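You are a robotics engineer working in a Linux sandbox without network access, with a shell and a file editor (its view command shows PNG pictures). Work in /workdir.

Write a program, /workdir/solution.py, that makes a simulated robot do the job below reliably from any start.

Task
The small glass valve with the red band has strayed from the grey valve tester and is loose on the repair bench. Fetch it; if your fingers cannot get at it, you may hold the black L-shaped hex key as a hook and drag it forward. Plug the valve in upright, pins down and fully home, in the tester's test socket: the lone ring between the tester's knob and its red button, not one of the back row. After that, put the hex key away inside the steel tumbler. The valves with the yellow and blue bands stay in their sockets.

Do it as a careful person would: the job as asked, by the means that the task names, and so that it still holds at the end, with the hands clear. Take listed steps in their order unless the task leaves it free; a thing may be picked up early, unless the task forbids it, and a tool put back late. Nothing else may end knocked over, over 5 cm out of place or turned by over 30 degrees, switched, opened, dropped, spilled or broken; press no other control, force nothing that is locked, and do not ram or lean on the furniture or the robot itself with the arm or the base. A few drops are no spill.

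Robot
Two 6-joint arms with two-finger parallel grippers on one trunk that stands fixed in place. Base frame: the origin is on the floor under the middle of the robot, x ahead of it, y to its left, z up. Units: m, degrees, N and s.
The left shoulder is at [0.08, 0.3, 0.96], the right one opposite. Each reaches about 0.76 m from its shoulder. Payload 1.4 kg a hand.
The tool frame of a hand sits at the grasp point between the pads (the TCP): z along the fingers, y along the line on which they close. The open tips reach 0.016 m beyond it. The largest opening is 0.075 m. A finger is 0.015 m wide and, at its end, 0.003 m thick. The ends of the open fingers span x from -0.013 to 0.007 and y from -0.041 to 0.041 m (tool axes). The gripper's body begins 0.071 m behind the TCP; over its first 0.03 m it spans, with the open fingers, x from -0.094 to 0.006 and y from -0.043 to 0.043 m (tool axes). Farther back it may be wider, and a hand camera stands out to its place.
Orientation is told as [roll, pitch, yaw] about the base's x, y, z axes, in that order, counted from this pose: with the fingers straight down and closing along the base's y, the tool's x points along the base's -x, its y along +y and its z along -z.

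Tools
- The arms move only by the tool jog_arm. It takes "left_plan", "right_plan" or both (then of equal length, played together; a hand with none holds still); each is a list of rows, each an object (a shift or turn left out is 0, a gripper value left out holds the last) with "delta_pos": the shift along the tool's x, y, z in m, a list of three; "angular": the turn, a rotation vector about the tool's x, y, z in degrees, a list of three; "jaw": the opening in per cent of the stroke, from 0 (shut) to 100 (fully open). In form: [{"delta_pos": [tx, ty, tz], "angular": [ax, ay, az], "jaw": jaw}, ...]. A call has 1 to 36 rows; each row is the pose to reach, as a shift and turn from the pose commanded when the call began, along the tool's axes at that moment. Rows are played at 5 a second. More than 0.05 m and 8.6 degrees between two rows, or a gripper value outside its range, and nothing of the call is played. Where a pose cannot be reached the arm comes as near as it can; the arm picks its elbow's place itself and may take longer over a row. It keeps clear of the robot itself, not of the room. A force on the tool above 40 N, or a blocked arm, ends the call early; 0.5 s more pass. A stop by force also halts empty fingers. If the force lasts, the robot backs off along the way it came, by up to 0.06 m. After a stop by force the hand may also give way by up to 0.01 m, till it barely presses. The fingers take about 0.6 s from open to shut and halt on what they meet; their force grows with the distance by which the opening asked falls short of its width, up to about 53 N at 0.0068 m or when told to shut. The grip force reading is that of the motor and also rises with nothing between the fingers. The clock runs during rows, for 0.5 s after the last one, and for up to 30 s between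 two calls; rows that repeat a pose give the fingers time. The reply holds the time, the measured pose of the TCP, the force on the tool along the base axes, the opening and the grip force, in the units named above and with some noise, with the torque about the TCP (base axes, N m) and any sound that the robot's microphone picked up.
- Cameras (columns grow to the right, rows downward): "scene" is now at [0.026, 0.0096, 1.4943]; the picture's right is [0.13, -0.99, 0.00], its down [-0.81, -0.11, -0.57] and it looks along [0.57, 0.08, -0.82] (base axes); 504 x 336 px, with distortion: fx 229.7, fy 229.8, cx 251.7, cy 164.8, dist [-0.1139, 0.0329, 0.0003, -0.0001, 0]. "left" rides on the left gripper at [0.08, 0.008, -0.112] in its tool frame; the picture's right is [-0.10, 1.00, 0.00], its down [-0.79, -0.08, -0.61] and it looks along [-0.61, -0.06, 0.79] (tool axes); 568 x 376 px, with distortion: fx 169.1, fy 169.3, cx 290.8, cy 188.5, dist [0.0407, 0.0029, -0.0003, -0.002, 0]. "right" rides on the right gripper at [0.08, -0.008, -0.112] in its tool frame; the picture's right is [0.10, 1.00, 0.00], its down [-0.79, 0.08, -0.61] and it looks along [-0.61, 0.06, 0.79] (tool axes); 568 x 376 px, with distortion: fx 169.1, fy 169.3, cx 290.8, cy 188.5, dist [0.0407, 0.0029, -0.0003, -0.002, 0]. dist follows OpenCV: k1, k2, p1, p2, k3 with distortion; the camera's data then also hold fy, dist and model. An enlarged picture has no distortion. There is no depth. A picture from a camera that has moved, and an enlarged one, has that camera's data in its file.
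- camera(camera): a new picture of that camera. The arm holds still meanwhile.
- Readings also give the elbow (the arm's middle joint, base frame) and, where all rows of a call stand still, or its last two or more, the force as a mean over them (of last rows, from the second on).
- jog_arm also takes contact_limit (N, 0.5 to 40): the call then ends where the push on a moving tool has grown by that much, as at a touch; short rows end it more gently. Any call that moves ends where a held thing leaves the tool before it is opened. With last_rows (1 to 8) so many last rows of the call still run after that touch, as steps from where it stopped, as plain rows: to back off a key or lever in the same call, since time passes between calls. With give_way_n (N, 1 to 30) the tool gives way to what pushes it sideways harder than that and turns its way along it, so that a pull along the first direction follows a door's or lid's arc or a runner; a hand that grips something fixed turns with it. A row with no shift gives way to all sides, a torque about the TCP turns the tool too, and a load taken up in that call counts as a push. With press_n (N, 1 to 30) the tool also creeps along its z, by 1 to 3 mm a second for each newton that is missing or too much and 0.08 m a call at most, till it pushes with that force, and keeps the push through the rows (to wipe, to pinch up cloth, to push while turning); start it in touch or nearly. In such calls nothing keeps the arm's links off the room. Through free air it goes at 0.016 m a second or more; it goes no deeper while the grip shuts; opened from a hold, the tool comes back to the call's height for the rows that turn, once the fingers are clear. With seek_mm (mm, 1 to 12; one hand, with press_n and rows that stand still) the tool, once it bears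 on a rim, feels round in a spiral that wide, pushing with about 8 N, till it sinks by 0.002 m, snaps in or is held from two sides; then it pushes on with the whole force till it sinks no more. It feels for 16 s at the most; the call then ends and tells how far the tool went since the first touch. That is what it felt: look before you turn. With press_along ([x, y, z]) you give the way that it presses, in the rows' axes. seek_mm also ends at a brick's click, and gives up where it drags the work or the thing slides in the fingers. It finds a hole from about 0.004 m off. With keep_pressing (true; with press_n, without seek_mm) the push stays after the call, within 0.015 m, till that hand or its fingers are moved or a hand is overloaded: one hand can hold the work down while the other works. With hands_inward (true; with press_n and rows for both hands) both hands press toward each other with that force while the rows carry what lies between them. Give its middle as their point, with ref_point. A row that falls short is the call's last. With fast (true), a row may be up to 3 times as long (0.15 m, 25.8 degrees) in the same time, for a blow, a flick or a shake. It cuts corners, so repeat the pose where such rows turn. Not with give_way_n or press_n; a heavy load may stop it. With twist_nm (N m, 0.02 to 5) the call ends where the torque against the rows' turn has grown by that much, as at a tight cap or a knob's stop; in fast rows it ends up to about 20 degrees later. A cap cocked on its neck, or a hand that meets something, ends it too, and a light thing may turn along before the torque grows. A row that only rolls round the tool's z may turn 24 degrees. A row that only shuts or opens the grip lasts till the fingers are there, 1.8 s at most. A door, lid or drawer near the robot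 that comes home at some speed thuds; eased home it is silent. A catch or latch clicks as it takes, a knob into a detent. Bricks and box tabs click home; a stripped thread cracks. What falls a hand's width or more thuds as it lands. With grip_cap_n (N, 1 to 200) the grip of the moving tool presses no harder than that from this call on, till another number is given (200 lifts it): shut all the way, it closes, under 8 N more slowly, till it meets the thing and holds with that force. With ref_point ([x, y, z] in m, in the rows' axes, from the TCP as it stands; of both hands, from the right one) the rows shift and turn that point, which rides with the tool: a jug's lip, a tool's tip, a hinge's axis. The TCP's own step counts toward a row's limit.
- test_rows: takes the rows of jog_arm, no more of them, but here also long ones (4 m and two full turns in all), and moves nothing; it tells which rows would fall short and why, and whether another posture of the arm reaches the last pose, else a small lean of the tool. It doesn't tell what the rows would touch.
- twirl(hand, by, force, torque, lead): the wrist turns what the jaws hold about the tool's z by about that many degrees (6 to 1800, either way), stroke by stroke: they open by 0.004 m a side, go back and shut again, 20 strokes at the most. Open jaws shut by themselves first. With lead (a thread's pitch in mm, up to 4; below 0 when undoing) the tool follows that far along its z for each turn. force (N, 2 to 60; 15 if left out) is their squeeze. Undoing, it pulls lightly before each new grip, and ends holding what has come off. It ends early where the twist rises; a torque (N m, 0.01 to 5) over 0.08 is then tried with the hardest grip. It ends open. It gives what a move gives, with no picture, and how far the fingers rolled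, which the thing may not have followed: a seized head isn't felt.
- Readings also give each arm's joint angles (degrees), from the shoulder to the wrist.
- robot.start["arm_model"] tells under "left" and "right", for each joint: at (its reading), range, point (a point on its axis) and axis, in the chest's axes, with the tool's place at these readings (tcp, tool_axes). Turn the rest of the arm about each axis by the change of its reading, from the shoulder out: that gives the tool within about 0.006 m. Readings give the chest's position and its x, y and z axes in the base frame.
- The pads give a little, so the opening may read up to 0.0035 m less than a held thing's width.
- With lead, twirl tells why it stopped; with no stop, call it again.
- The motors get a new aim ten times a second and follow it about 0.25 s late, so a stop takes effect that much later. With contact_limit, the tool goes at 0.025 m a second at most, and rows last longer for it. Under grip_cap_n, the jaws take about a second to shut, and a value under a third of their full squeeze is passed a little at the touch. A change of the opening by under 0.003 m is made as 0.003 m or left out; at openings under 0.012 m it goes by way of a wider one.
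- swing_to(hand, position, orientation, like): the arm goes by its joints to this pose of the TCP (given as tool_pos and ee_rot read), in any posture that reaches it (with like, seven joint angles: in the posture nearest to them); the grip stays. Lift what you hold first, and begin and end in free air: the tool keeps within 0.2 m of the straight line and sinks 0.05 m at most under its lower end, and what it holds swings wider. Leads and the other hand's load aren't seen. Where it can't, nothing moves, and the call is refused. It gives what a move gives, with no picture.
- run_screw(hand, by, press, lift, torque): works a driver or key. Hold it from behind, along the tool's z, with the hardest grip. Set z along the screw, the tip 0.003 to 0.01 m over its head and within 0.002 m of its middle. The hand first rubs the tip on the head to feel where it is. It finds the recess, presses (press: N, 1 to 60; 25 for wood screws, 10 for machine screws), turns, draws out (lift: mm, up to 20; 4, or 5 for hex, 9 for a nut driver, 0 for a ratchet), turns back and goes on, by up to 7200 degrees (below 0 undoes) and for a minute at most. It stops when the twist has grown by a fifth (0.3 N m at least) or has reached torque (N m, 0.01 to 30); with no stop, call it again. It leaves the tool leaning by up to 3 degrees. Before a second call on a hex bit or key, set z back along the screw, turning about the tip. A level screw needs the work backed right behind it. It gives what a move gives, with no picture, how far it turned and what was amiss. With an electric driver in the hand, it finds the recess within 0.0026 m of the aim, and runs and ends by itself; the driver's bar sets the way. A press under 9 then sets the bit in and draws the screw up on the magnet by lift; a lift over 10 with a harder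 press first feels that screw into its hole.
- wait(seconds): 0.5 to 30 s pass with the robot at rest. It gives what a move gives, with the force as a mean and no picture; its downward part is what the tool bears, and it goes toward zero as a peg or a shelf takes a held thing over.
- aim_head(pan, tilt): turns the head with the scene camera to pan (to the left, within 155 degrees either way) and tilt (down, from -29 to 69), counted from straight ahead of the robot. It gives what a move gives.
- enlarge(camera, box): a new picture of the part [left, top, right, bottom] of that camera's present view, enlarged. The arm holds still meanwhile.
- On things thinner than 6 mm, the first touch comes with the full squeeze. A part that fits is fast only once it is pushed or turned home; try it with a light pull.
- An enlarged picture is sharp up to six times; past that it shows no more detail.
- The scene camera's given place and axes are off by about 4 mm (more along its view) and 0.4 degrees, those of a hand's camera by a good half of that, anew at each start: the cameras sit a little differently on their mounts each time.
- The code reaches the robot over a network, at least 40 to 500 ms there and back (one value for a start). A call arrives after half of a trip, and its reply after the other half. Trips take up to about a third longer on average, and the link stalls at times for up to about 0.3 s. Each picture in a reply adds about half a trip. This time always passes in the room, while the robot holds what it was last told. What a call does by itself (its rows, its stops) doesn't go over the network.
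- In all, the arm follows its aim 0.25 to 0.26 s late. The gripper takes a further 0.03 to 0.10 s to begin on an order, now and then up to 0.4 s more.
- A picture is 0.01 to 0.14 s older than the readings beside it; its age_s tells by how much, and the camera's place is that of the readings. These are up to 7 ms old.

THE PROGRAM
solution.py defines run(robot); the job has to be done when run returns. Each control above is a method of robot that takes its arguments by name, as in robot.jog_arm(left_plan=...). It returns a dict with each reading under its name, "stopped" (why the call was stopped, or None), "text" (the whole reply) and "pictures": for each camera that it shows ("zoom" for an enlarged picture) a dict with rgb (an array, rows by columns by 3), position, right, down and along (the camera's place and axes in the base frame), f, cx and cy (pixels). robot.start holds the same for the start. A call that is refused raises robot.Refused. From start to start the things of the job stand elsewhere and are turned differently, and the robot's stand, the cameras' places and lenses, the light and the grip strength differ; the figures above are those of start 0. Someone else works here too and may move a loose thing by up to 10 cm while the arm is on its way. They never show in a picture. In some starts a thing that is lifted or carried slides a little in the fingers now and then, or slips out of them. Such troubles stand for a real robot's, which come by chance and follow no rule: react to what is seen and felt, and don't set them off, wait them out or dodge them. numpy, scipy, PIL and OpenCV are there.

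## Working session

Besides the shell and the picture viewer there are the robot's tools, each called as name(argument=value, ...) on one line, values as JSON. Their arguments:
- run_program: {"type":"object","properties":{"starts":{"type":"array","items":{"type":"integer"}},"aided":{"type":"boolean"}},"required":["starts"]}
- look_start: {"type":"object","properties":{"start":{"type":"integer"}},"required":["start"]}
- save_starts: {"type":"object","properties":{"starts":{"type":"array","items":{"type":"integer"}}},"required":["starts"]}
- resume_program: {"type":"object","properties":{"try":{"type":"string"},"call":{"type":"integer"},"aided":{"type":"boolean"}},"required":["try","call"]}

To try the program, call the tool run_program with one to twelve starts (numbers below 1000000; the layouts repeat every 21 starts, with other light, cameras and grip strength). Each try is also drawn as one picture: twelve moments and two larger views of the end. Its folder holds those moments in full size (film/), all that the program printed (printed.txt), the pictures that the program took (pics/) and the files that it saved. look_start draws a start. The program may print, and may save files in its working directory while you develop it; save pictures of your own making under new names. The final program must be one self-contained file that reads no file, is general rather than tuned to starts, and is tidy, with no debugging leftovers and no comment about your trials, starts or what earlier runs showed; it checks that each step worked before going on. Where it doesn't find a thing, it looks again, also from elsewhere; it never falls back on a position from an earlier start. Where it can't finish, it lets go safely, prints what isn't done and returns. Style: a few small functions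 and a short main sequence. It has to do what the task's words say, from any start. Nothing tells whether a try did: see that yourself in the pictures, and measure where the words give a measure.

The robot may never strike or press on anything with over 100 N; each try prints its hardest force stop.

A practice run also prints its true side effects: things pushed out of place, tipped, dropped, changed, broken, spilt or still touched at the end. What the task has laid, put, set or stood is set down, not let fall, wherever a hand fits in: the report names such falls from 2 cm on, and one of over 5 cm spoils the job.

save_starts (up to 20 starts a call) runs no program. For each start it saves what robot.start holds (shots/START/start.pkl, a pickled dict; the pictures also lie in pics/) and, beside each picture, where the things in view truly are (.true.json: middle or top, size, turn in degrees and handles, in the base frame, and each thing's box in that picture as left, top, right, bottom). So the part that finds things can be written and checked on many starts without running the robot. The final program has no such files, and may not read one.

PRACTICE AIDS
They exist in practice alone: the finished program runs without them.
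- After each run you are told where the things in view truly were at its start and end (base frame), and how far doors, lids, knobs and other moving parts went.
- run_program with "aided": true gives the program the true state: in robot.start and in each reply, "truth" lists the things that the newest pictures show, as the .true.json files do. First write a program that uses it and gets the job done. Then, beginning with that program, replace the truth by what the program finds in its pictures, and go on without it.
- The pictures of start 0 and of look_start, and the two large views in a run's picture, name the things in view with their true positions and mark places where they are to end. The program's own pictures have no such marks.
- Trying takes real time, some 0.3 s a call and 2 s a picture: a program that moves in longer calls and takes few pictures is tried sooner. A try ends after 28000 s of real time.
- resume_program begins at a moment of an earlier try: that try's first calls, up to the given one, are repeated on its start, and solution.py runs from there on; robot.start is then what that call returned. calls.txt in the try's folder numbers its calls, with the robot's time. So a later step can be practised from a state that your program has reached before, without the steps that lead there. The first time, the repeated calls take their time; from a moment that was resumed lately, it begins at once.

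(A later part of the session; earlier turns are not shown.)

run_program(starts=[252,253,255,256,257,258,259,260,261,262])

```text
start 252: the program ran to its end; ended at 328 s after 146 calls; force stops 0; side effects: none; picture: runs/055_start252/film.png
truly, at the start (base frame, m): banded valve middle [0.7, 0.32, 0.853], turned 0.0 degrees; valve tester test socket middle [0.626, 0.06, 0.892], turned -90.0 degrees; hex key middle [0.509, 0.281, 0.822], turned 118.0 degrees; steel tumbler middle [0.524, -0.029, 0.864], turned 42.0 degrees; pickup winder crank middle [0.548, -0.37, 0.895], turned to 0.0 degrees (shut 0.0, open 360.0); turns counter reset button middle [0.608, -0.34, 0.944], slid to -0.0 (shut 0.0, open 0.003); heater voltage knob middle [0.626, 0.155, 0.899], turned to 0.0 degrees (shut 0.0, open 120.0); valve tester power switch middle [0.626, -0.14, 0.896], turned to -7.0 degrees (shut -7.0, open 7.0); shorts test button middle [0.621, -0.085, 0.894], slid to -0.0 (shut 0.0, open 0.003); pickup bobbin middle [0.716, -0.34, 0.895], turned to 0.0 degrees (shut 0.0, open 360.0); crimping lever middle [0.599, -0.55, 1.007], turned to -50.0 degrees (shut -50.0, open 3.0); emission test button middle [0.621, -0.03, 0.894], slid to -0.0 (shut 0.0, open 0.003); small parts drawer middle [0.636, 0.5, 0.716], slid to 0.0 (shut 0.0, open 0.3); banded valve middle [0.741, 0.13, 0.918], turned -90.0 degrees; solder reel middle [0.766, 0.42, 0.834], turned 0.0 degrees; waxing sponge middle [0.536, -0.67, 0.836]
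truly, at the end (base frame, m): banded valve middle [0.626, 0.06, 0.918], turned -24.0 degrees; valve tester test socket middle [0.626, 0.06, 0.892], turned -90.0 degrees; hex key middle [0.523, -0.018, 0.872], turned -142.0 degrees; steel tumbler middle [0.524, -0.029, 0.864], turned 42.0 degrees; crimping lever middle [0.599, -0.55, 1.007], turned to -50.0 degrees (shut -50.0, open 3.0); pickup winder crank middle [0.548, -0.37, 0.895], turned to 0.0 degrees (shut 0.0, open 360.0); turns counter reset button middle [0.608, -0.34, 0.944], slid to -0.0 (shut 0.0, open 0.003); waxing sponge middle [0.536, -0.67, 0.836]
truly, parts that move: pickup winder crank turns from 0 (shut) to 360 (open) degrees: 0 at the start, 0 to 0 on the way, 0 at the end; turns counter reset button slides from 0 (shut) to 3 (open) mm: -0 at the start, -0 to -0 on the way, -0 at the end; heater voltage knob turns from 0 (shut) to 120 (open) degrees: 0 at the start, 0 to 0 on the way, 0 at the end; valve tester power switch turns from -7 (shut) to 7 (open) degrees: -7 at the start, -7 to -7 on the way, -7 at the end; shorts test button slides from 0 (shut) to 3 (open) mm: -0 at the start, -0 to -0 on the way, -0 at the end; pickup bobbin turns from 0 (shut) to 360 (open) degrees: 0 at the start, 0 to 0 on the way, 0 at the end; crimping lever turns from -50 (shut) to 3 (open) degrees: -50 at the start, -50 to -50 on the way, -50 at the end; emission test button slides from 0 (shut) to 3 (open) mm: -0 at the start, -0 to -0 on the way, -0 at the end

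start 253: the program ran to its end; ended at 411 s after 199 calls; force stops 0; side effects: none; picture: runs/055_start253/film.png
truly, at the start (base frame, m): banded valve middle [0.7, 0.32, 0.853], turned 0.0 degrees; valve tester test socket middle [0.626, 0.06, 0.892], turned -90.0 degrees; hex key middle [0.53, 0.216, 0.822], turned 105.0 degrees; steel tumbler middle [0.527, -0.068, 0.864], turned -15.0 degrees; heater voltage knob middle [0.626, 0.155, 0.899], turned to 0.0 degrees (shut 0.0, open 120.0); valve tester power switch middle [0.626, -0.14, 0.896], turned to -7.0 degrees (shut -7.0, open 7.0); shorts test button middle [0.621, -0.085, 0.894], slid to -0.0 (shut 0.0, open 0.003); crimping lever middle [0.599, -0.55, 1.007], turned to -50.0 degrees (shut -50.0, open 3.0); emission test button middle [0.621, -0.03, 0.894], slid to -0.0 (shut 0.0, open 0.003); small parts drawer middle [0.636, 0.5, 0.716], slid to 0.0 (shut 0.0, open 0.3); banded valve middle [0.741, 0.13, 0.918], turned -90.0 degrees; waxing sponge middle [0.536, -0.67, 0.836]; banded valve middle [0.741, 0.08, 0.918], turned -90.0 degrees; soldering iron middle [0.781, 0.53, 0.863], turned -90.0 degrees; string drawer middle [0.636, 0.0, 0.716], slid to 0.0 (shut 0.0, open 0.3); soldering iron stand middle [0.756, 0.53, 0.846], turned -90.0 degrees
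truly, at the end (base frame, m): banded valve middle [0.626, 0.06, 0.918], turned -32.0 degrees; valve tester test socket middle [0.626, 0.06, 0.892], turned -90.0 degrees; hex key middle [0.532, -0.08, 0.869], turned 121.0 degrees; steel tumbler middle [0.526, -0.068, 0.864], turned -15.0 degrees; crimping lever middle [0.599, -0.55, 1.007], turned to -50.0 degrees (shut -50.0, open 3.0); pickup winder crank middle [0.548, -0.37, 0.895], turned to 0.0 degrees (shut 0.0, open 360.0); turns counter reset button middle [0.608, -0.34, 0.944], slid to -0.0 (shut 0.0, open 0.003); waxing sponge middle [0.536, -0.67, 0.836]
truly, parts that move: heater voltage knob turns from 0 (shut) to 120 (open) degrees: 0 at the start, 0 to 0 on the way, 0 at the end; valve tester power switch turns from -7 (shut) to 7 (open) degrees: -7 at the start, -7 to -7 on the way, -7 at the end; shorts test button slides from 0 (shut) to 3 (open) mm: -0 at the start, -0 to -0 on the way, -0 at the end; crimping lever turns from -50 (shut) to 3 (open) degrees: -50 at the start, -50 to -50 on the way, -50 at the end; emission test button slides from 0 (shut) to 3 (open) mm: -0 at the start, -0 to -0 on the way, -0 at the end; small parts drawer slides from 0 (shut) to 300 (open) mm: 0 at the start, 0 to 0 on the way, 0 at the end; string drawer slides from 0 (shut) to 300 (open) mm: 0 at the start, 0 to 0 on the way, 0 at the end; pickup winder crank turns from 0 (shut) to 360 (open) degrees: 0 at the start, 0 to 0 on the way, 0 at the end
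A try went wrong: the left arm stopped: stopped in row 4 (left hand): the held thing left the tool; the commanded pose is now the measured one.
A try went wrong: the left arm stopped: stopped in row 6 (left hand): the held thing left the tool; the commanded pose is now the measured one.

start 255: the program ran to its end; ended at 828 s after 392 calls; force stops 0; side effects: none; picture: runs/055_start255/film.png
truly, at the start (base frame, m): banded valve middle [0.7, 0.27, 0.853], turned 0.0 degrees; valve tester test socket middle [0.626, 0.01, 0.892], turned -90.0 degrees; hex key middle [0.549, 0.212, 0.822], turned -151.0 degrees; steel tumbler middle [0.524, -0.13, 0.864], turned -87.0 degrees; pickup winder crank middle [0.548, -0.42, 0.895], turned to 0.0 degrees (shut 0.0, open 360.0); turns counter reset button middle [0.608, -0.39, 0.944], slid to -0.0 (shut 0.0, open 0.003); shorts test button middle [0.621, -0.135, 0.894], slid to -0.0 (shut 0.0, open 0.003); heater voltage knob middle [0.626, 0.105, 0.899], turned to 0.0 degrees (shut 0.0, open 120.0); emission test button middle [0.621, -0.08, 0.894], slid to -0.0 (shut 0.0, open 0.003); small parts drawer middle [0.636, 0.45, 0.716], slid to 0.0 (shut 0.0, open 0.3); solder reel middle [0.766, 0.37, 0.834], turned 0.0 degrees; crimping lever middle [0.599, -0.6, 1.007], turned to -50.0 degrees (shut -50.0, open 3.0); string drawer middle [0.636, -0.05, 0.716], slid to 0.0 (shut 0.0, open 0.3); soldering iron middle [0.781, 0.48, 0.863], turned -90.0 degrees; soldering iron stand middle [0.756, 0.48, 0.846], turned -90.0 degrees; banded valve middle [0.741, 0.08, 0.918], turned -90.0 degrees
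truly, at the end (base frame, m): banded valve middle [0.626, 0.01, 0.918], turned -30.0 degrees; valve tester test socket middle [0.626, 0.01, 0.892], turned -90.0 degrees; hex key middle [0.533, -0.13, 0.87], turned 157.0 degrees; steel tumbler middle [0.524, -0.13, 0.864], turned -87.0 degrees; crimping lever middle [0.599, -0.6, 1.007], turned to -50.0 degrees (shut -50.0, open 3.0); pickup winder crank middle [0.548, -0.42, 0.895], turned to 0.0 degrees (shut 0.0, open 360.0); waxing sponge middle [0.536, -0.72, 0.836]
truly, parts that move: pickup winder crank turns from 0 (shut) to 360 (open) degrees: 0 at the start, 0 to 0 on the way, 0 at the end; turns counter reset button slides from 0 (shut) to 3 (open) mm: -0 at the start, -0 to -0 on the way, -0 at the end; shorts test button slides from 0 (shut) to 3 (open) mm: -0 at the start, -0 to -0 on the way, -0 at the end; heater voltage knob turns from 0 (shut) to 120 (open) degrees: 0 at the start, 0 to 0 on the way, 0 at the end; emission test button slides from 0 (shut) to 3 (open) mm: -0 at the start, -0 to -0 on the way, -0 at the end; small parts drawer slides from 0 (shut) to 300 (open) mm: 0 at the start, 0 to 0 on the way, 0 at the end; crimping lever turns from -50 (shut) to 3 (open) degrees: -50 at the start, -50 to -50 on the way, -50 at the end; string drawer slides from 0 (shut) to 300 (open) mm: 0 at the start, 0 to 0 on the way, 0 at the end
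A try went wrong: the key is not in the fingers.
A try went wrong: the left arm stopped: stopped in row 10 (left hand): the held thing left the tool; the commanded pose is now the measured one.
A try went wrong: the left hand has no room there with the key.
A try went wrong: the left arm stopped: stopped in row 5 (left hand): the held thing left the tool; the commanded pose is now the measured one.
A try went wrong: the key is nowhere to be seen.
A try went wrong: the left hand has no room there with the key.

start 256: the program ran to its end; ended at 244 s after 142 calls; force stops 0; side effects: none; picture: runs/055_start256/film.png
truly, at the start (base frame, m): banded valve middle [0.269, 0.792, 0.853], turned 45.0 degrees; hex key middle [0.141, 0.653, 0.822], turned 123.0 degrees; steel tumbler middle [0.553, 0.294, 0.864], turned 57.0 degrees; shorts test button middle [0.499, 0.45, 0.894], slid to -0.0 (shut 0.0, open 0.003); emission test button middle [0.46, 0.489, 0.894], slid to -0.0 (shut 0.0, open 0.003); pickup winder crank middle [0.649, 0.196, 0.895], turned to 0.0 degrees (shut 0.0, open 360.0); turns counter reset button middle [0.67, 0.26, 0.944], slid to -0.0 (shut 0.0, open 0.003); string drawer middle [0.45, 0.521, 0.716], slid to 0.0 (shut 0.0, open 0.3); emission meter needle middle [0.531, 0.563, 0.894], turned to -0.0 degrees (shut 0.0, open 80.0)
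truly, at the end (base frame, m): banded valve middle [0.4, 0.556, 0.918], turned 13.0 degrees; valve tester test socket middle [0.4, 0.556, 0.892], turned -45.0 degrees; hex key middle [0.556, 0.302, 0.872], turned -124.0 degrees; steel tumbler middle [0.553, 0.294, 0.864], turned 57.0 degrees; heater voltage knob middle [0.333, 0.623, 0.899], turned to 0.0 degrees (shut 0.0, open 120.0)
truly, parts that move: shorts test button slides from 0 (shut) to 3 (open) mm: -0 at the start, -0 to -0 on the way, -0 at the end; emission test button slides from 0 (shut) to 3 (open) mm: -0 at the start, -0 to -0 on the way, -0 at the end; pickup winder crank turns from 0 (shut) to 360 (open) degrees: 0 at the start, 0 to 0 on the way, 0 at the end; turns counter reset button slides from 0 (shut) to 3 (open) mm: -0 at the start, -0 to -0 on the way, -0 at the end; string drawer slides from 0 (shut) to 300 (open) mm: 0 at the start, 0 to 0 on the way, 0 at the end; emission meter needle turns from 0 (shut) to 80 (open) degrees: -0 at the start, -0 to -0 on the way, -0 at the end; crimping lever turns from -50 (shut) to 3 (open) degrees: -50 at the start, -50 to -50 on the way, -50 at the end; dummy load switch turns from -7 (shut) to 7 (open) degrees: -7 at the start, -7 to -7 on the way, -7 at the end
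A try went wrong: the key is not in the fingers.

start 257: the program ran to its end; ended at 271 s after 143 calls; force stops 0; side effects: none; picture: runs/055_start257/film.png
truly, at the start (base frame, m): banded valve middle [0.7, 0.32, 0.853], turned 0.0 degrees; valve tester test socket middle [0.626, 0.06, 0.892], turned -90.0 degrees; hex key middle [0.536, 0.267, 0.822], turned -42.0 degrees; steel tumbler middle [0.509, -0.014, 0.864], turned 176.0 degrees; pickup winder crank middle [0.548, -0.37, 0.895], turned to 0.0 degrees (shut 0.0, open 360.0); turns counter reset button middle [0.608, -0.34, 0.944], slid to -0.0 (shut 0.0, open 0.003); heater voltage knob middle [0.626, 0.155, 0.899], turned to 0.0 degrees (shut 0.0, open 120.0); valve tester power switch middle [0.626, -0.14, 0.896], turned to -7.0 degrees (shut -7.0, open 7.0); shorts test button middle [0.621, -0.085, 0.894], slid to -0.0 (shut 0.0, open 0.003); crimping lever middle [0.599, -0.55, 1.007], turned to -50.0 degrees (shut -50.0, open 3.0); emission test button middle [0.621, -0.03, 0.894], slid to -0.0 (shut 0.0, open 0.003); small parts drawer middle [0.636, 0.5, 0.716], slid to 0.0 (shut 0.0, open 0.3); banded valve middle [0.741, 0.13, 0.918], turned -90.0 degrees; solder reel middle [0.766, 0.42, 0.834], turned 0.0 degrees; waxing sponge middle [0.536, -0.67, 0.836]; banded valve middle [0.741, 0.08, 0.918], turned -90.0 degrees
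truly, at the end (base frame, m): banded valve middle [0.626, 0.06, 0.918], turned -24.0 degrees; valve tester test socket middle [0.626, 0.06, 0.892], turned -90.0 degrees; hex key middle [0.513, -0.02, 0.867], turned 137.0 degrees; steel tumbler middle [0.509, -0.014, 0.864], turned 176.0 degrees; crimping lever middle [0.599, -0.55, 1.007], turned to -50.0 degrees (shut -50.0, open 3.0); pickup winder crank middle [0.548, -0.37, 0.895], turned to 0.0 degrees (shut 0.0, open 360.0); turns counter reset button middle [0.608, -0.34, 0.944], slid to -0.0 (shut 0.0, open 0.003); waxing sponge middle [0.536, -0.67, 0.836]
truly, parts that move: pickup winder crank turns from 0 (shut) to 360 (open) degrees: 0 at the start, 0 to 0 on the way, 0 at the end; turns counter reset button slides from 0 (shut) to 3 (open) mm: -0 at the start, -0 to -0 on the way, -0 at the end; heater voltage knob turns from 0 (shut) to 120 (open) degrees: 0 at the start, 0 to 0 on the way, 0 at the end; valve tester power switch turns from -7 (shut) to 7 (open) degrees: -7 at the start, -7 to -7 on the way, -7 at the end; shorts test button slides from 0 (shut) to 3 (open) mm: -0 at the start, -0 to -0 on the way, -0 at the end; crimping lever turns from -50 (shut) to 3 (open) degrees: -50 at the start, -50 to -50 on the way, -50 at the end; emission test button slides from 0 (shut) to 3 (open) mm: -0 at the start, -0 to -0 on the way, -0 at the end; small parts drawer slides from 0 (shut) to 300 (open) mm: 0 at the start, 0 to 0 on the way, 0 at the end

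start 258: the program ran to its end; ended at 221 s after 125 calls; force stops 0; side effects: none; picture: runs/055_start258/film.png
truly, at the start (base frame, m): banded valve middle [0.304, 0.757, 0.853], turned 45.0 degrees; valve tester test socket middle [0.436, 0.52, 0.892], turned -45.0 degrees; hex key middle [0.176, 0.658, 0.822], turned -25.0 degrees; steel tumbler middle [0.45, 0.346, 0.864], turned -103.0 degrees; small parts drawer middle [0.132, 0.839, 0.716], slid to 0.0 (shut 0.0, open 0.3); heater voltage knob middle [0.368, 0.588, 0.899], turned to 0.0 degrees (shut 0.0, open 120.0); solder reel middle [0.28, 0.874, 0.834], turned 45.0 degrees; soldering iron middle [0.213, 0.962, 0.863], turned -45.0 degrees; soldering iron stand middle [0.195, 0.945, 0.846], turned -45.0 degrees; iron cord middle [0.032, 0.982, 0.826]; banded valve middle [0.467, 0.651, 0.918], turned -45.0 degrees; extractor power switch middle [0.441, 0.858, 0.861], turned to -7.0 degrees (shut -7.0, open 7.0); banded valve middle [0.503, 0.616, 0.918], turned -45.0 degrees; emission test button middle [0.496, 0.453, 0.894], slid to -0.0 (shut 0.0, open 0.003)
truly, at the end (base frame, m): banded valve middle [0.436, 0.521, 0.918], turned 6.0 degrees; hex key middle [0.455, 0.353, 0.871], turned -145.0 degrees; steel tumbler middle [0.45, 0.346, 0.864], turned -103.0 degrees
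truly, parts that move: small parts drawer slides from 0 (shut) to 300 (open) mm: 0 at the start, 0 to 0 on the way, 0 at the end; heater voltage knob turns from 0 (shut) to 120 (open) degrees: 0 at the start, 0 to 0 on the way, 0 at the end; extractor power switch turns from -7 (shut) to 7 (open) degrees: -7 at the start, -7 to -7 on the way, -7 at the end; emission test button slides from 0 (shut) to 3 (open) mm: -0 at the start, -0 to -0 on the way, -0 at the end; extractor fan turns from 0 (shut) to 360 (open) degrees: -0 at the start, -0 to -0 on the way, -0 at the end; emission meter needle turns from 0 (shut) to 80 (open) degrees: -0 at the start, -0 to -0 on the way, -0 at the end; shorts test button slides from 0 (shut) to 3 (open) mm: -0 at the start, -0 to -0 on the way, -0 at the end; valve tester power switch turns from -7 (shut) to 7 (open) degrees: -7 at the start, -7 to -7 on the way, -7 at the end

start 259: the program ran to its end; ended at 254 s after 121 calls; force stops 0; side effects: none; picture: runs/055_start259/film.png
truly, at the start (base frame, m): banded valve middle [0.7, 0.32, 0.853], turned 0.0 degrees; valve tester test socket middle [0.626, 0.06, 0.892], turned -90.0 degrees; hex key middle [0.5, 0.259, 0.822], turned 80.0 degrees; steel tumbler middle [0.511, -0.115, 0.864], turned -75.0 degrees; heater voltage knob middle [0.626, 0.155, 0.899], turned to 0.0 degrees (shut 0.0, open 120.0); valve tester power switch middle [0.626, -0.14, 0.896], turned to -7.0 degrees (shut -7.0, open 7.0); shorts test button middle [0.621, -0.085, 0.894], slid to -0.0 (shut 0.0, open 0.003); pickup bobbin middle [0.716, -0.34, 0.895], turned to 0.0 degrees (shut 0.0, open 360.0); crimping lever middle [0.599, -0.55, 1.007], turned to -50.0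 degrees (shut -50.0, open 3.0); emission test button middle [0.621, -0.03, 0.894], slid to -0.0 (shut 0.0, open 0.003); small parts drawer middle [0.636, 0.5, 0.716], slid to 0.0 (shut 0.0, open 0.3); banded valve middle [0.741, 0.13, 0.918], turned -90.0 degrees; solder reel middle [0.766, 0.42, 0.834], turned 0.0 degrees; waxing sponge middle [0.536, -0.67, 0.836]; banded valve middle [0.741, 0.08, 0.918], turned -90.0 degrees; string drawer middle [0.636, 0.0, 0.716], slid to 0.0 (shut 0.0, open 0.3)
truly, at the end (base frame, m): banded valve middle [0.626, 0.06, 0.918], turned -24.0 degrees; valve tester test socket middle [0.626, 0.06, 0.892], turned -90.0 degrees; hex key middle [0.517, -0.123, 0.868], turned 130.0 degrees; steel tumbler middle [0.511, -0.115, 0.864], turned -75.0 degrees; crimping lever middle [0.599, -0.55, 1.007], turned to -50.0 degrees (shut -50.0, open 3.0); waxing sponge middle [0.536, -0.67, 0.836]
truly, parts that move: heater voltage knob turns from 0 (shut) to 120 (open) degrees: 0 at the start, 0 to 0 on the way, 0 at the end; valve tester power switch turns from -7 (shut) to 7 (open) degrees: -7 at the start, -7 to -7 on the way, -7 at the end; shorts test button slides from 0 (shut) to 3 (open) mm: -0 at the start, -0 to -0 on the way, -0 at the end; pickup bobbin turns from 0 (shut) to 360 (open) degrees: 0 at the start, 0 to 0 on the way, 0 at the end; crimping lever turns from -50 (shut) to 3 (open) degrees: -50 at the start, -50 to -50 on the way, -50 at the end; emission test button slides from 0 (shut) to 3 (open) mm: -0 at the start, -0 to -0 on the way, -0 at the end; small parts drawer slides from 0 (shut) to 300 (open) mm: 0 at the start, 0 to 0 on the way, 0 at the end; string drawer slides from 0 (shut) to 300 (open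) mm: 0 at the start, 0 to 0 on the way, 0 at the end

start 260: the program ran to its end; ended at 293 s after 144 calls; force stops 1, the hardest at 40 N; side effects: none; picture: runs/055_start260/film.png
truly, at the start (base frame, m): banded valve middle [0.7, 0.37, 0.853], turned 0.0 degrees; valve tester test socket middle [0.626, 0.11, 0.892], turned -90.0 degrees; hex key middle [0.525, 0.423, 0.822], turned -16.0 degrees; steel tumbler middle [0.534, -0.186, 0.864], turned -45.0 degrees; pickup winder crank middle [0.548, -0.32, 0.895], turned to 0.0 degrees (shut 0.0, open 360.0); turns counter reset button middle [0.608, -0.29, 0.944], slid to -0.0 (shut 0.0, open 0.003); heater voltage knob middle [0.626, 0.205, 0.899], turned to 0.0 degrees (shut 0.0, open 120.0); crimping lever middle [0.599, -0.5, 1.007], turned to -50.0 degrees (shut -50.0, open 3.0); valve tester power switch middle [0.626, -0.09, 0.896], turned to -7.0 degrees (shut -7.0, open 7.0); pickup bobbin middle [0.716, -0.29, 0.895], turned to 0.0 degrees (shut 0.0, open 360.0); shorts test button middle [0.621, -0.035, 0.894], slid to -0.0 (shut 0.0, open 0.003); waxing sponge middle [0.536, -0.62, 0.836]; emission test button middle [0.621, 0.02, 0.894], slid to -0.0 (shut 0.0, open 0.003); banded valve middle [0.741, 0.18, 0.918], turned -90.0 degrees; banded valve middle [0.741, 0.13, 0.918], turned -90.0 degrees; string drawer middle [0.636, 0.05, 0.716], slid to 0.0 (shut 0.0, open 0.3)
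truly, at the end (base frame, m): banded valve middle [0.626, 0.11, 0.918], turned -24.0 degrees; valve tester test socket middle [0.626, 0.11, 0.892], turned -90.0 degrees; hex key middle [0.543, -0.191, 0.869], turned 139.0 degrees; steel tumbler middle [0.534, -0.186, 0.864], turned -45.0 degrees; crimping lever middle [0.599, -0.5, 1.007], turned to -50.0 degrees (shut -50.0, open 3.0); waxing sponge middle [0.536, -0.62, 0.836]; pickup winder crank middle [0.548, -0.32, 0.895], turned to 0.0 degrees (shut 0.0, open 360.0); turns counter reset button middle [0.608, -0.29, 0.944], slid to -0.0 (shut 0.0, open 0.003)
truly, parts that move: pickup winder crank turns from 0 (shut) to 360 (open) degrees: 0 at the start, 0 to 0 on the way, 0 at the end; turns counter reset button slides from 0 (shut) to 3 (open) mm: -0 at the start, -0 to -0 on the way, -0 at the end; heater voltage knob turns from 0 (shut) to 120 (open) degrees: 0 at the start, 0 to 0 on the way, 0 at the end; crimping lever turns from -50 (shut) to 3 (open) degrees: -50 at the start, -50 to -50 on the way, -50 at the end; valve tester power switch turns from -7 (shut) to 7 (open) degrees: -7 at the start, -7 to -7 on the way, -7 at the end; pickup bobbin turns from 0 (shut) to 360 (open) degrees: 0 at the start, 0 to 0 on the way, 0 at the end; shorts test button slides from 0 (shut) to 3 (open) mm: -0 at the start, -0 to -0 on the way, -0 at the end; emission test button slides from 0 (shut) to 3 (open) mm: -0 at the start, -0 to -0 on the way, -0 at the end

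start 261: the program ran to its end; ended at 354 s after 153 calls; force stops 0; side effects: none; picture: runs/055_start261/film.png
truly, at the start (base frame, m): banded valve middle [0.7, 0.32, 0.853], turned 0.0 degrees; valve tester test socket middle [0.626, 0.06, 0.892], turned -90.0 degrees; hex key middle [0.544, 0.193, 0.822], turned -111.0 degrees; steel tumbler middle [0.531, -0.059, 0.864], turned -133.0 degrees; heater voltage knob middle [0.626, 0.155, 0.899], turned to 0.0 degrees (shut 0.0, open 120.0); valve tester power switch middle [0.626, -0.14, 0.896], turned to -7.0 degrees (shut -7.0, open 7.0); shorts test button middle [0.621, -0.085, 0.894], slid to -0.0 (shut 0.0, open 0.003); crimping lever middle [0.599, -0.55, 1.007], turned to -50.0 degrees (shut -50.0, open 3.0); emission test button middle [0.621, -0.03, 0.894], slid to -0.0 (shut 0.0, open 0.003); small parts drawer middle [0.636, 0.5, 0.716], slid to 0.0 (shut 0.0, open 0.3); banded valve middle [0.741, 0.13, 0.918], turned -90.0 degrees; solder reel middle [0.766, 0.42, 0.834], turned 0.0 degrees; waxing sponge middle [0.536, -0.67, 0.836]; banded valve middle [0.741, 0.08, 0.918], turned -90.0 degrees; string drawer middle [0.636, 0.0, 0.716], slid to 0.0 (shut 0.0, open 0.3); soldering iron middle [0.781, 0.53, 0.863], turned -90.0 degrees
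truly, at the end (base frame, m): banded valve middle [0.626, 0.06, 0.918], turned -24.0 degrees; valve tester test socket middle [0.626, 0.06, 0.892], turned -90.0 degrees; hex key middle [0.537, -0.068, 0.869], turned 133.0 degrees; steel tumbler middle [0.53, -0.059, 0.864], turned -133.0 degrees; crimping lever middle [0.599, -0.55, 1.007], turned to -50.0 degrees (shut -50.0, open 3.0); waxing sponge middle [0.536, -0.67, 0.836]; pickup winder crank middle [0.548, -0.37, 0.895], turned to 0.0 degrees (shut 0.0, open 360.0)
truly, parts that move: heater voltage knob turns from 0 (shut) to 120 (open) degrees: 0 at the start, 0 to 0 on the way, 0 at the end; valve tester power switch turns from -7 (shut) to 7 (open) degrees: -7 at the start, -7 to -7 on the way, -7 at the end; shorts test button slides from 0 (shut) to 3 (open) mm: -0 at the start, -0 to -0 on the way, -0 at the end; crimping lever turns from -50 (shut) to 3 (open) degrees: -50 at the start, -50 to -50 on the way, -50 at the end; emission test button slides from 0 (shut) to 3 (open) mm: -0 at the start, -0 to -0 on the way, -0 at the end; small parts drawer slides from 0 (shut) to 300 (open) mm: 0 at the start, 0 to 0 on the way, 0 at the end; string drawer slides from 0 (shut) to 300 (open) mm: 0 at the start, 0 to 0 on the way, 0 at the end; pickup winder crank turns from 0 (shut) to 360 (open) degrees: 0 at the start, 0 to 0 on the way, 0 at the end

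start 262: the program ran to its end; ended at 295 s after 152 calls; force stops 0; side effects: none; picture: runs/055_start262/film.png
truly, at the start (base frame, m): banded valve middle [0.7, 0.27, 0.853], turned 0.0 degrees; valve tester test socket middle [0.626, 0.01, 0.892], turned -90.0 degrees; hex key middle [0.567, 0.299, 0.822], turned 84.0 degrees; steel tumbler middle [0.515, -0.291, 0.864], turned 75.0 degrees; pickup winder crank middle [0.548, -0.42, 0.895], turned to 0.0 degrees (shut 0.0, open 360.0); turns counter reset button middle [0.608, -0.39, 0.944], slid to -0.0 (shut 0.0, open 0.003); valve tester power switch middle [0.626, -0.19, 0.896], turned to -7.0 degrees (shut -7.0, open 7.0); shorts test button middle [0.621, -0.135, 0.894], slid to -0.0 (shut 0.0, open 0.003); heater voltage knob middle [0.626, 0.105, 0.899], turned to 0.0 degrees (shut 0.0, open 120.0); emission test button middle [0.621, -0.08, 0.894], slid to -0.0 (shut 0.0, open 0.003); small parts drawer middle [0.636, 0.45, 0.716], slid to 0.0 (shut 0.0, open 0.3); solder reel middle [0.766, 0.37, 0.834], turned 0.0 degrees; crimping lever middle [0.599, -0.6, 1.007], turned to -50.0 degrees (shut -50.0, open 3.0); string drawer middle [0.636, -0.05, 0.716], slid to 0.0 (shut 0.0, open 0.3); soldering iron middle [0.781, 0.48, 0.863], turned -90.0 degrees; soldering iron stand middle [0.756, 0.48, 0.846], turned -90.0 degrees
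truly, at the end (base frame, m): banded valve middle [0.626, 0.01, 0.918], turned -22.0 degrees; valve tester test socket middle [0.626, 0.01, 0.892], turned -90.0 degrees; hex key middle [0.524, -0.296, 0.87], turned 147.0 degrees; steel tumbler middle [0.515, -0.291, 0.864], turned 75.0 degrees; crimping lever middle [0.599, -0.6, 1.007], turned to -50.0 degrees (shut -50.0, open 3.0); pickup winder crank middle [0.548, -0.42, 0.895], turned to 0.0 degrees (shut 0.0, open 360.0); waxing sponge middle [0.536, -0.72, 0.836]
truly, parts that move: pickup winder crank turns from 0 (shut) to 360 (open) degrees: 0 at the start, 0 to 0 on the way, 0 at the end; turns counter reset button slides from 0 (shut) to 3 (open) mm: -0 at the start, -0 to -0 on the way, -0 at the end; valve tester power switch turns from -7 (shut) to 7 (open) degrees: -7 at the start, -7 to -7 on the way, -7 at the end; shorts test button slides from 0 (shut) to 3 (open) mm: -0 at the start, -0 to -0 on the way, -0 at the end; heater voltage knob turns from 0 (shut) to 120 (open) degrees: 0 at the start, 0 to 0 on the way, 0 at the end; emission test button slides from 0 (shut) to 3 (open) mm: -0 at the start, -0 to -0 on the way, -0 at the end; small parts drawer slides from 0 (shut) to 300 (open) mm: 0 at the start, 0 to 0 on the way, 0 at the end; crimping lever turns from -50 (shut) to 3 (open) degrees: -50 at the start, -50 to -50 on the way, -50 at the end
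```

```bash
cd /workdir; cmp solution.py dev/sol053.py && cmp solution.py runs/055_start262/solution.py && cmp solution.py runs/054_start242/solution.py && echo "solution.py is the file that was run"; grep -n -i -E "spy|pickle|open\(|truth|trial|TODO|debug" solution.py; for r in 055_start253 055_start255 055_start256 055_start260; do echo "== $r"; awk '$1+0>0{k=substr($4,1,1); if($4=="swing_to")k="["$1":S]"; printf "%s", k}' runs/$r/calls.txt; echo; done; grep -l "Not done" runs/05[45]_*/printed.txt; cat runs/05[45]_*/printed.txt | sed -E 's/in row [0-9]+//' | cut -c1-95 | sort | uniq -c
python3 dev/t57.py dev/ends054.png $(ls runs | grep -E '^054_'); python3 dev/t57.py dev/ends055.png $(ls runs | grep -E '^055_'); python3 -c "
import cv2,numpy as np
cv2.imwrite('/workdir/dev/ends_final.png',cv2.resize(np.hstack([cv2.imread(f'/workdir/dev/ends05{i}.png') for i in (4,5)]),(1800,720),interpolation=cv2.INTER_AREA))"
```

```text
solution.py is the file that was run
== 055_start253
jjjjcejcjcjcjcjcjcjjcjcjcjcjcjcjceeeceejjcejjjjjjjjjcceejjjjjjj[64:S]jjcceejjceeeceejjcejceejjjjjjjjj[97:S]jjjceeeceejjcejceejjjjjjjj[124:S]jjjceeeceejjcejceejjjjjjjjjjjjjjjjceejjcejjjjjjjjcejcejcejjjceejceejjjjceee
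== 055_start255
jjjjcejcjcjcjcjcjcjcjjcjcjcjcjcjcjceeeceejjcejjjjjjjjjcceejjcceejjjjjjj[72:S]jjcceejceeeceejjcejceejjjjjjjjjjceeeceejjcejjjjjjjjjjjjjjjceejjcejjjjjjjj[146:S]jjjceeeceeeeeejcejcejjcejjjjjjjjjjceeeceeeeeejcejcjcjcejcejcejcejcejcejjcejjjjjjj[228:S]jjjceeeceeeeeejcejcjcjcejcejcejcjcejcejcjcejcjjcejcejcjcjcejcjcejcejcjcjcjcjceeeceejjcejjjjjjjjjjceeeceejjcejjjjjjjjjjjjjjjceejjcejjjjjjjjcejcejcejjjceejceejjjjceee
== 055_start256
jjjjcejcjcjcjcjcjcjcjcjceeeceejjcejjjjjjjjjcceejjjjjjj[55:S]jjcceejceeeceeeejcejcejcejjcejjjjjjjjjceeeceeeejcejjcejjjjjjjjcejcejcejjjceejceejjjceee
== 055_start260
jjjjcejcjcjcjcjcjcjcjjcjcjcjcjcjcjcjceeeceejjcejjjjjjjjjjcceejjjjjj[68:S]j[70:S]jjcceejceeeceejjcejjjjjjjjjjjjjjjceejjcejjjjjjjjcejcejcejjjceejjcejjjjceee
      3 A try went wrong: the key is not in the fingers.
      1 A try went wrong: the key is nowhere to be seen.
      5 A try went wrong: the left arm stopped: stopped  (left hand): the held thing left the tool; the
      2 A try went wrong: the left hand has no room there with the key.
```

View /workdir/dev/ends_final.png

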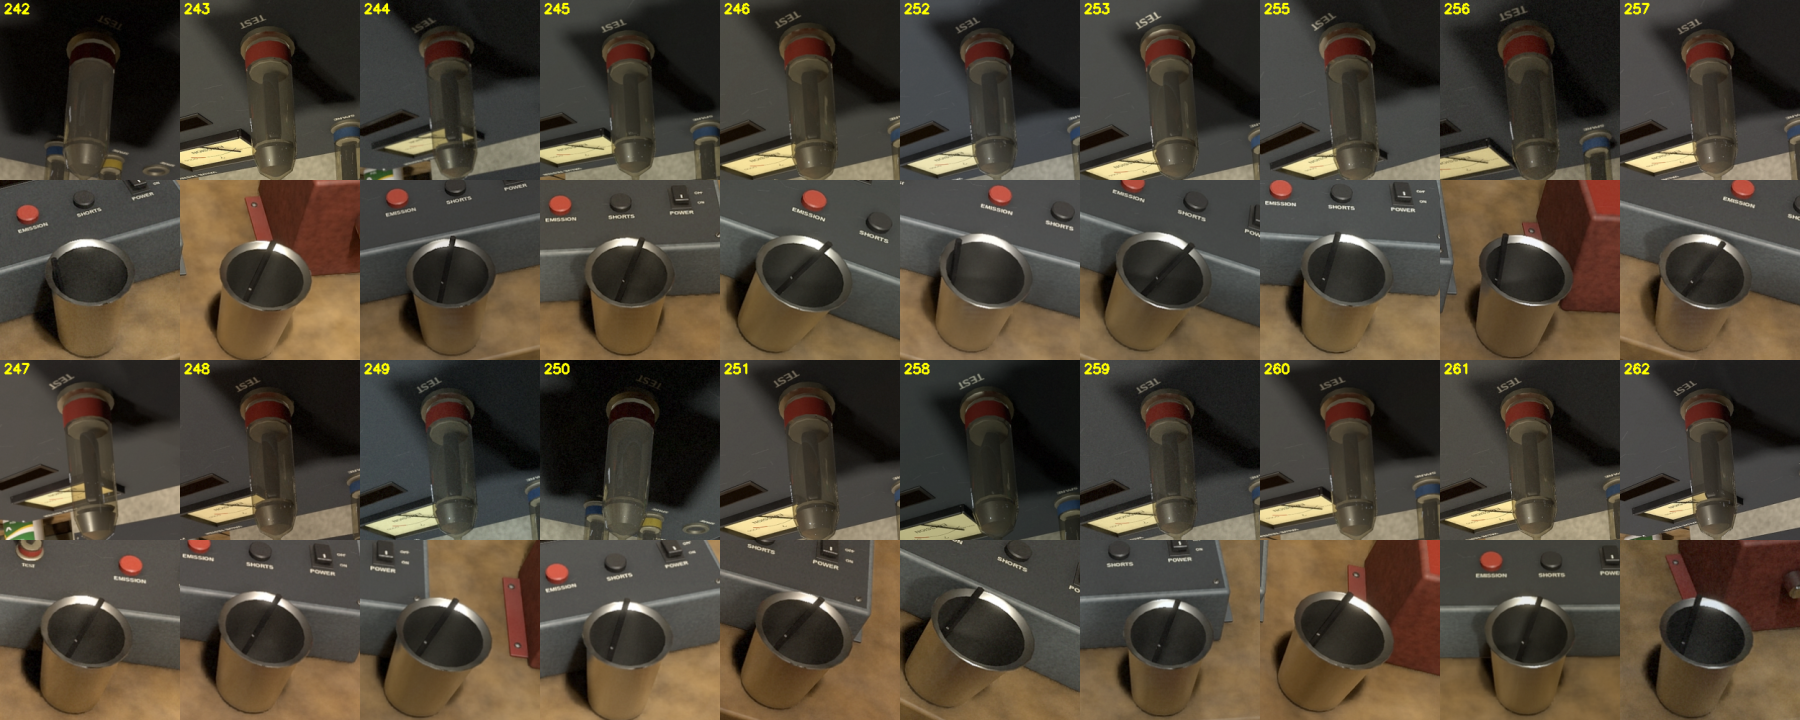

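```bash
cd /workdir && cmp solution.py dev/sol053.py && echo identical && python3 -m py_compile solution.py && echo compiles && wc -l solution.py && grep -nE "open\(|pickle|truth|imwrite|imread|np\.load|np\.save|os\.|sys\." solution.py; grep -nE "^import|^from" solution.py; ls
```

```text
identical
compiles
1509 solution.py
6:from contextlib import suppress
7:from dataclasses import dataclass
8:from functools import partial
10:import cv2
11:import numpy as np
12:from scipy.ndimage import grey_closing, grey_erosion, map_coordinates
13:from scipy.spatial.transform import Rotation
__pycache__
dev
pics
runs
shots
solution.py
src
start0
```

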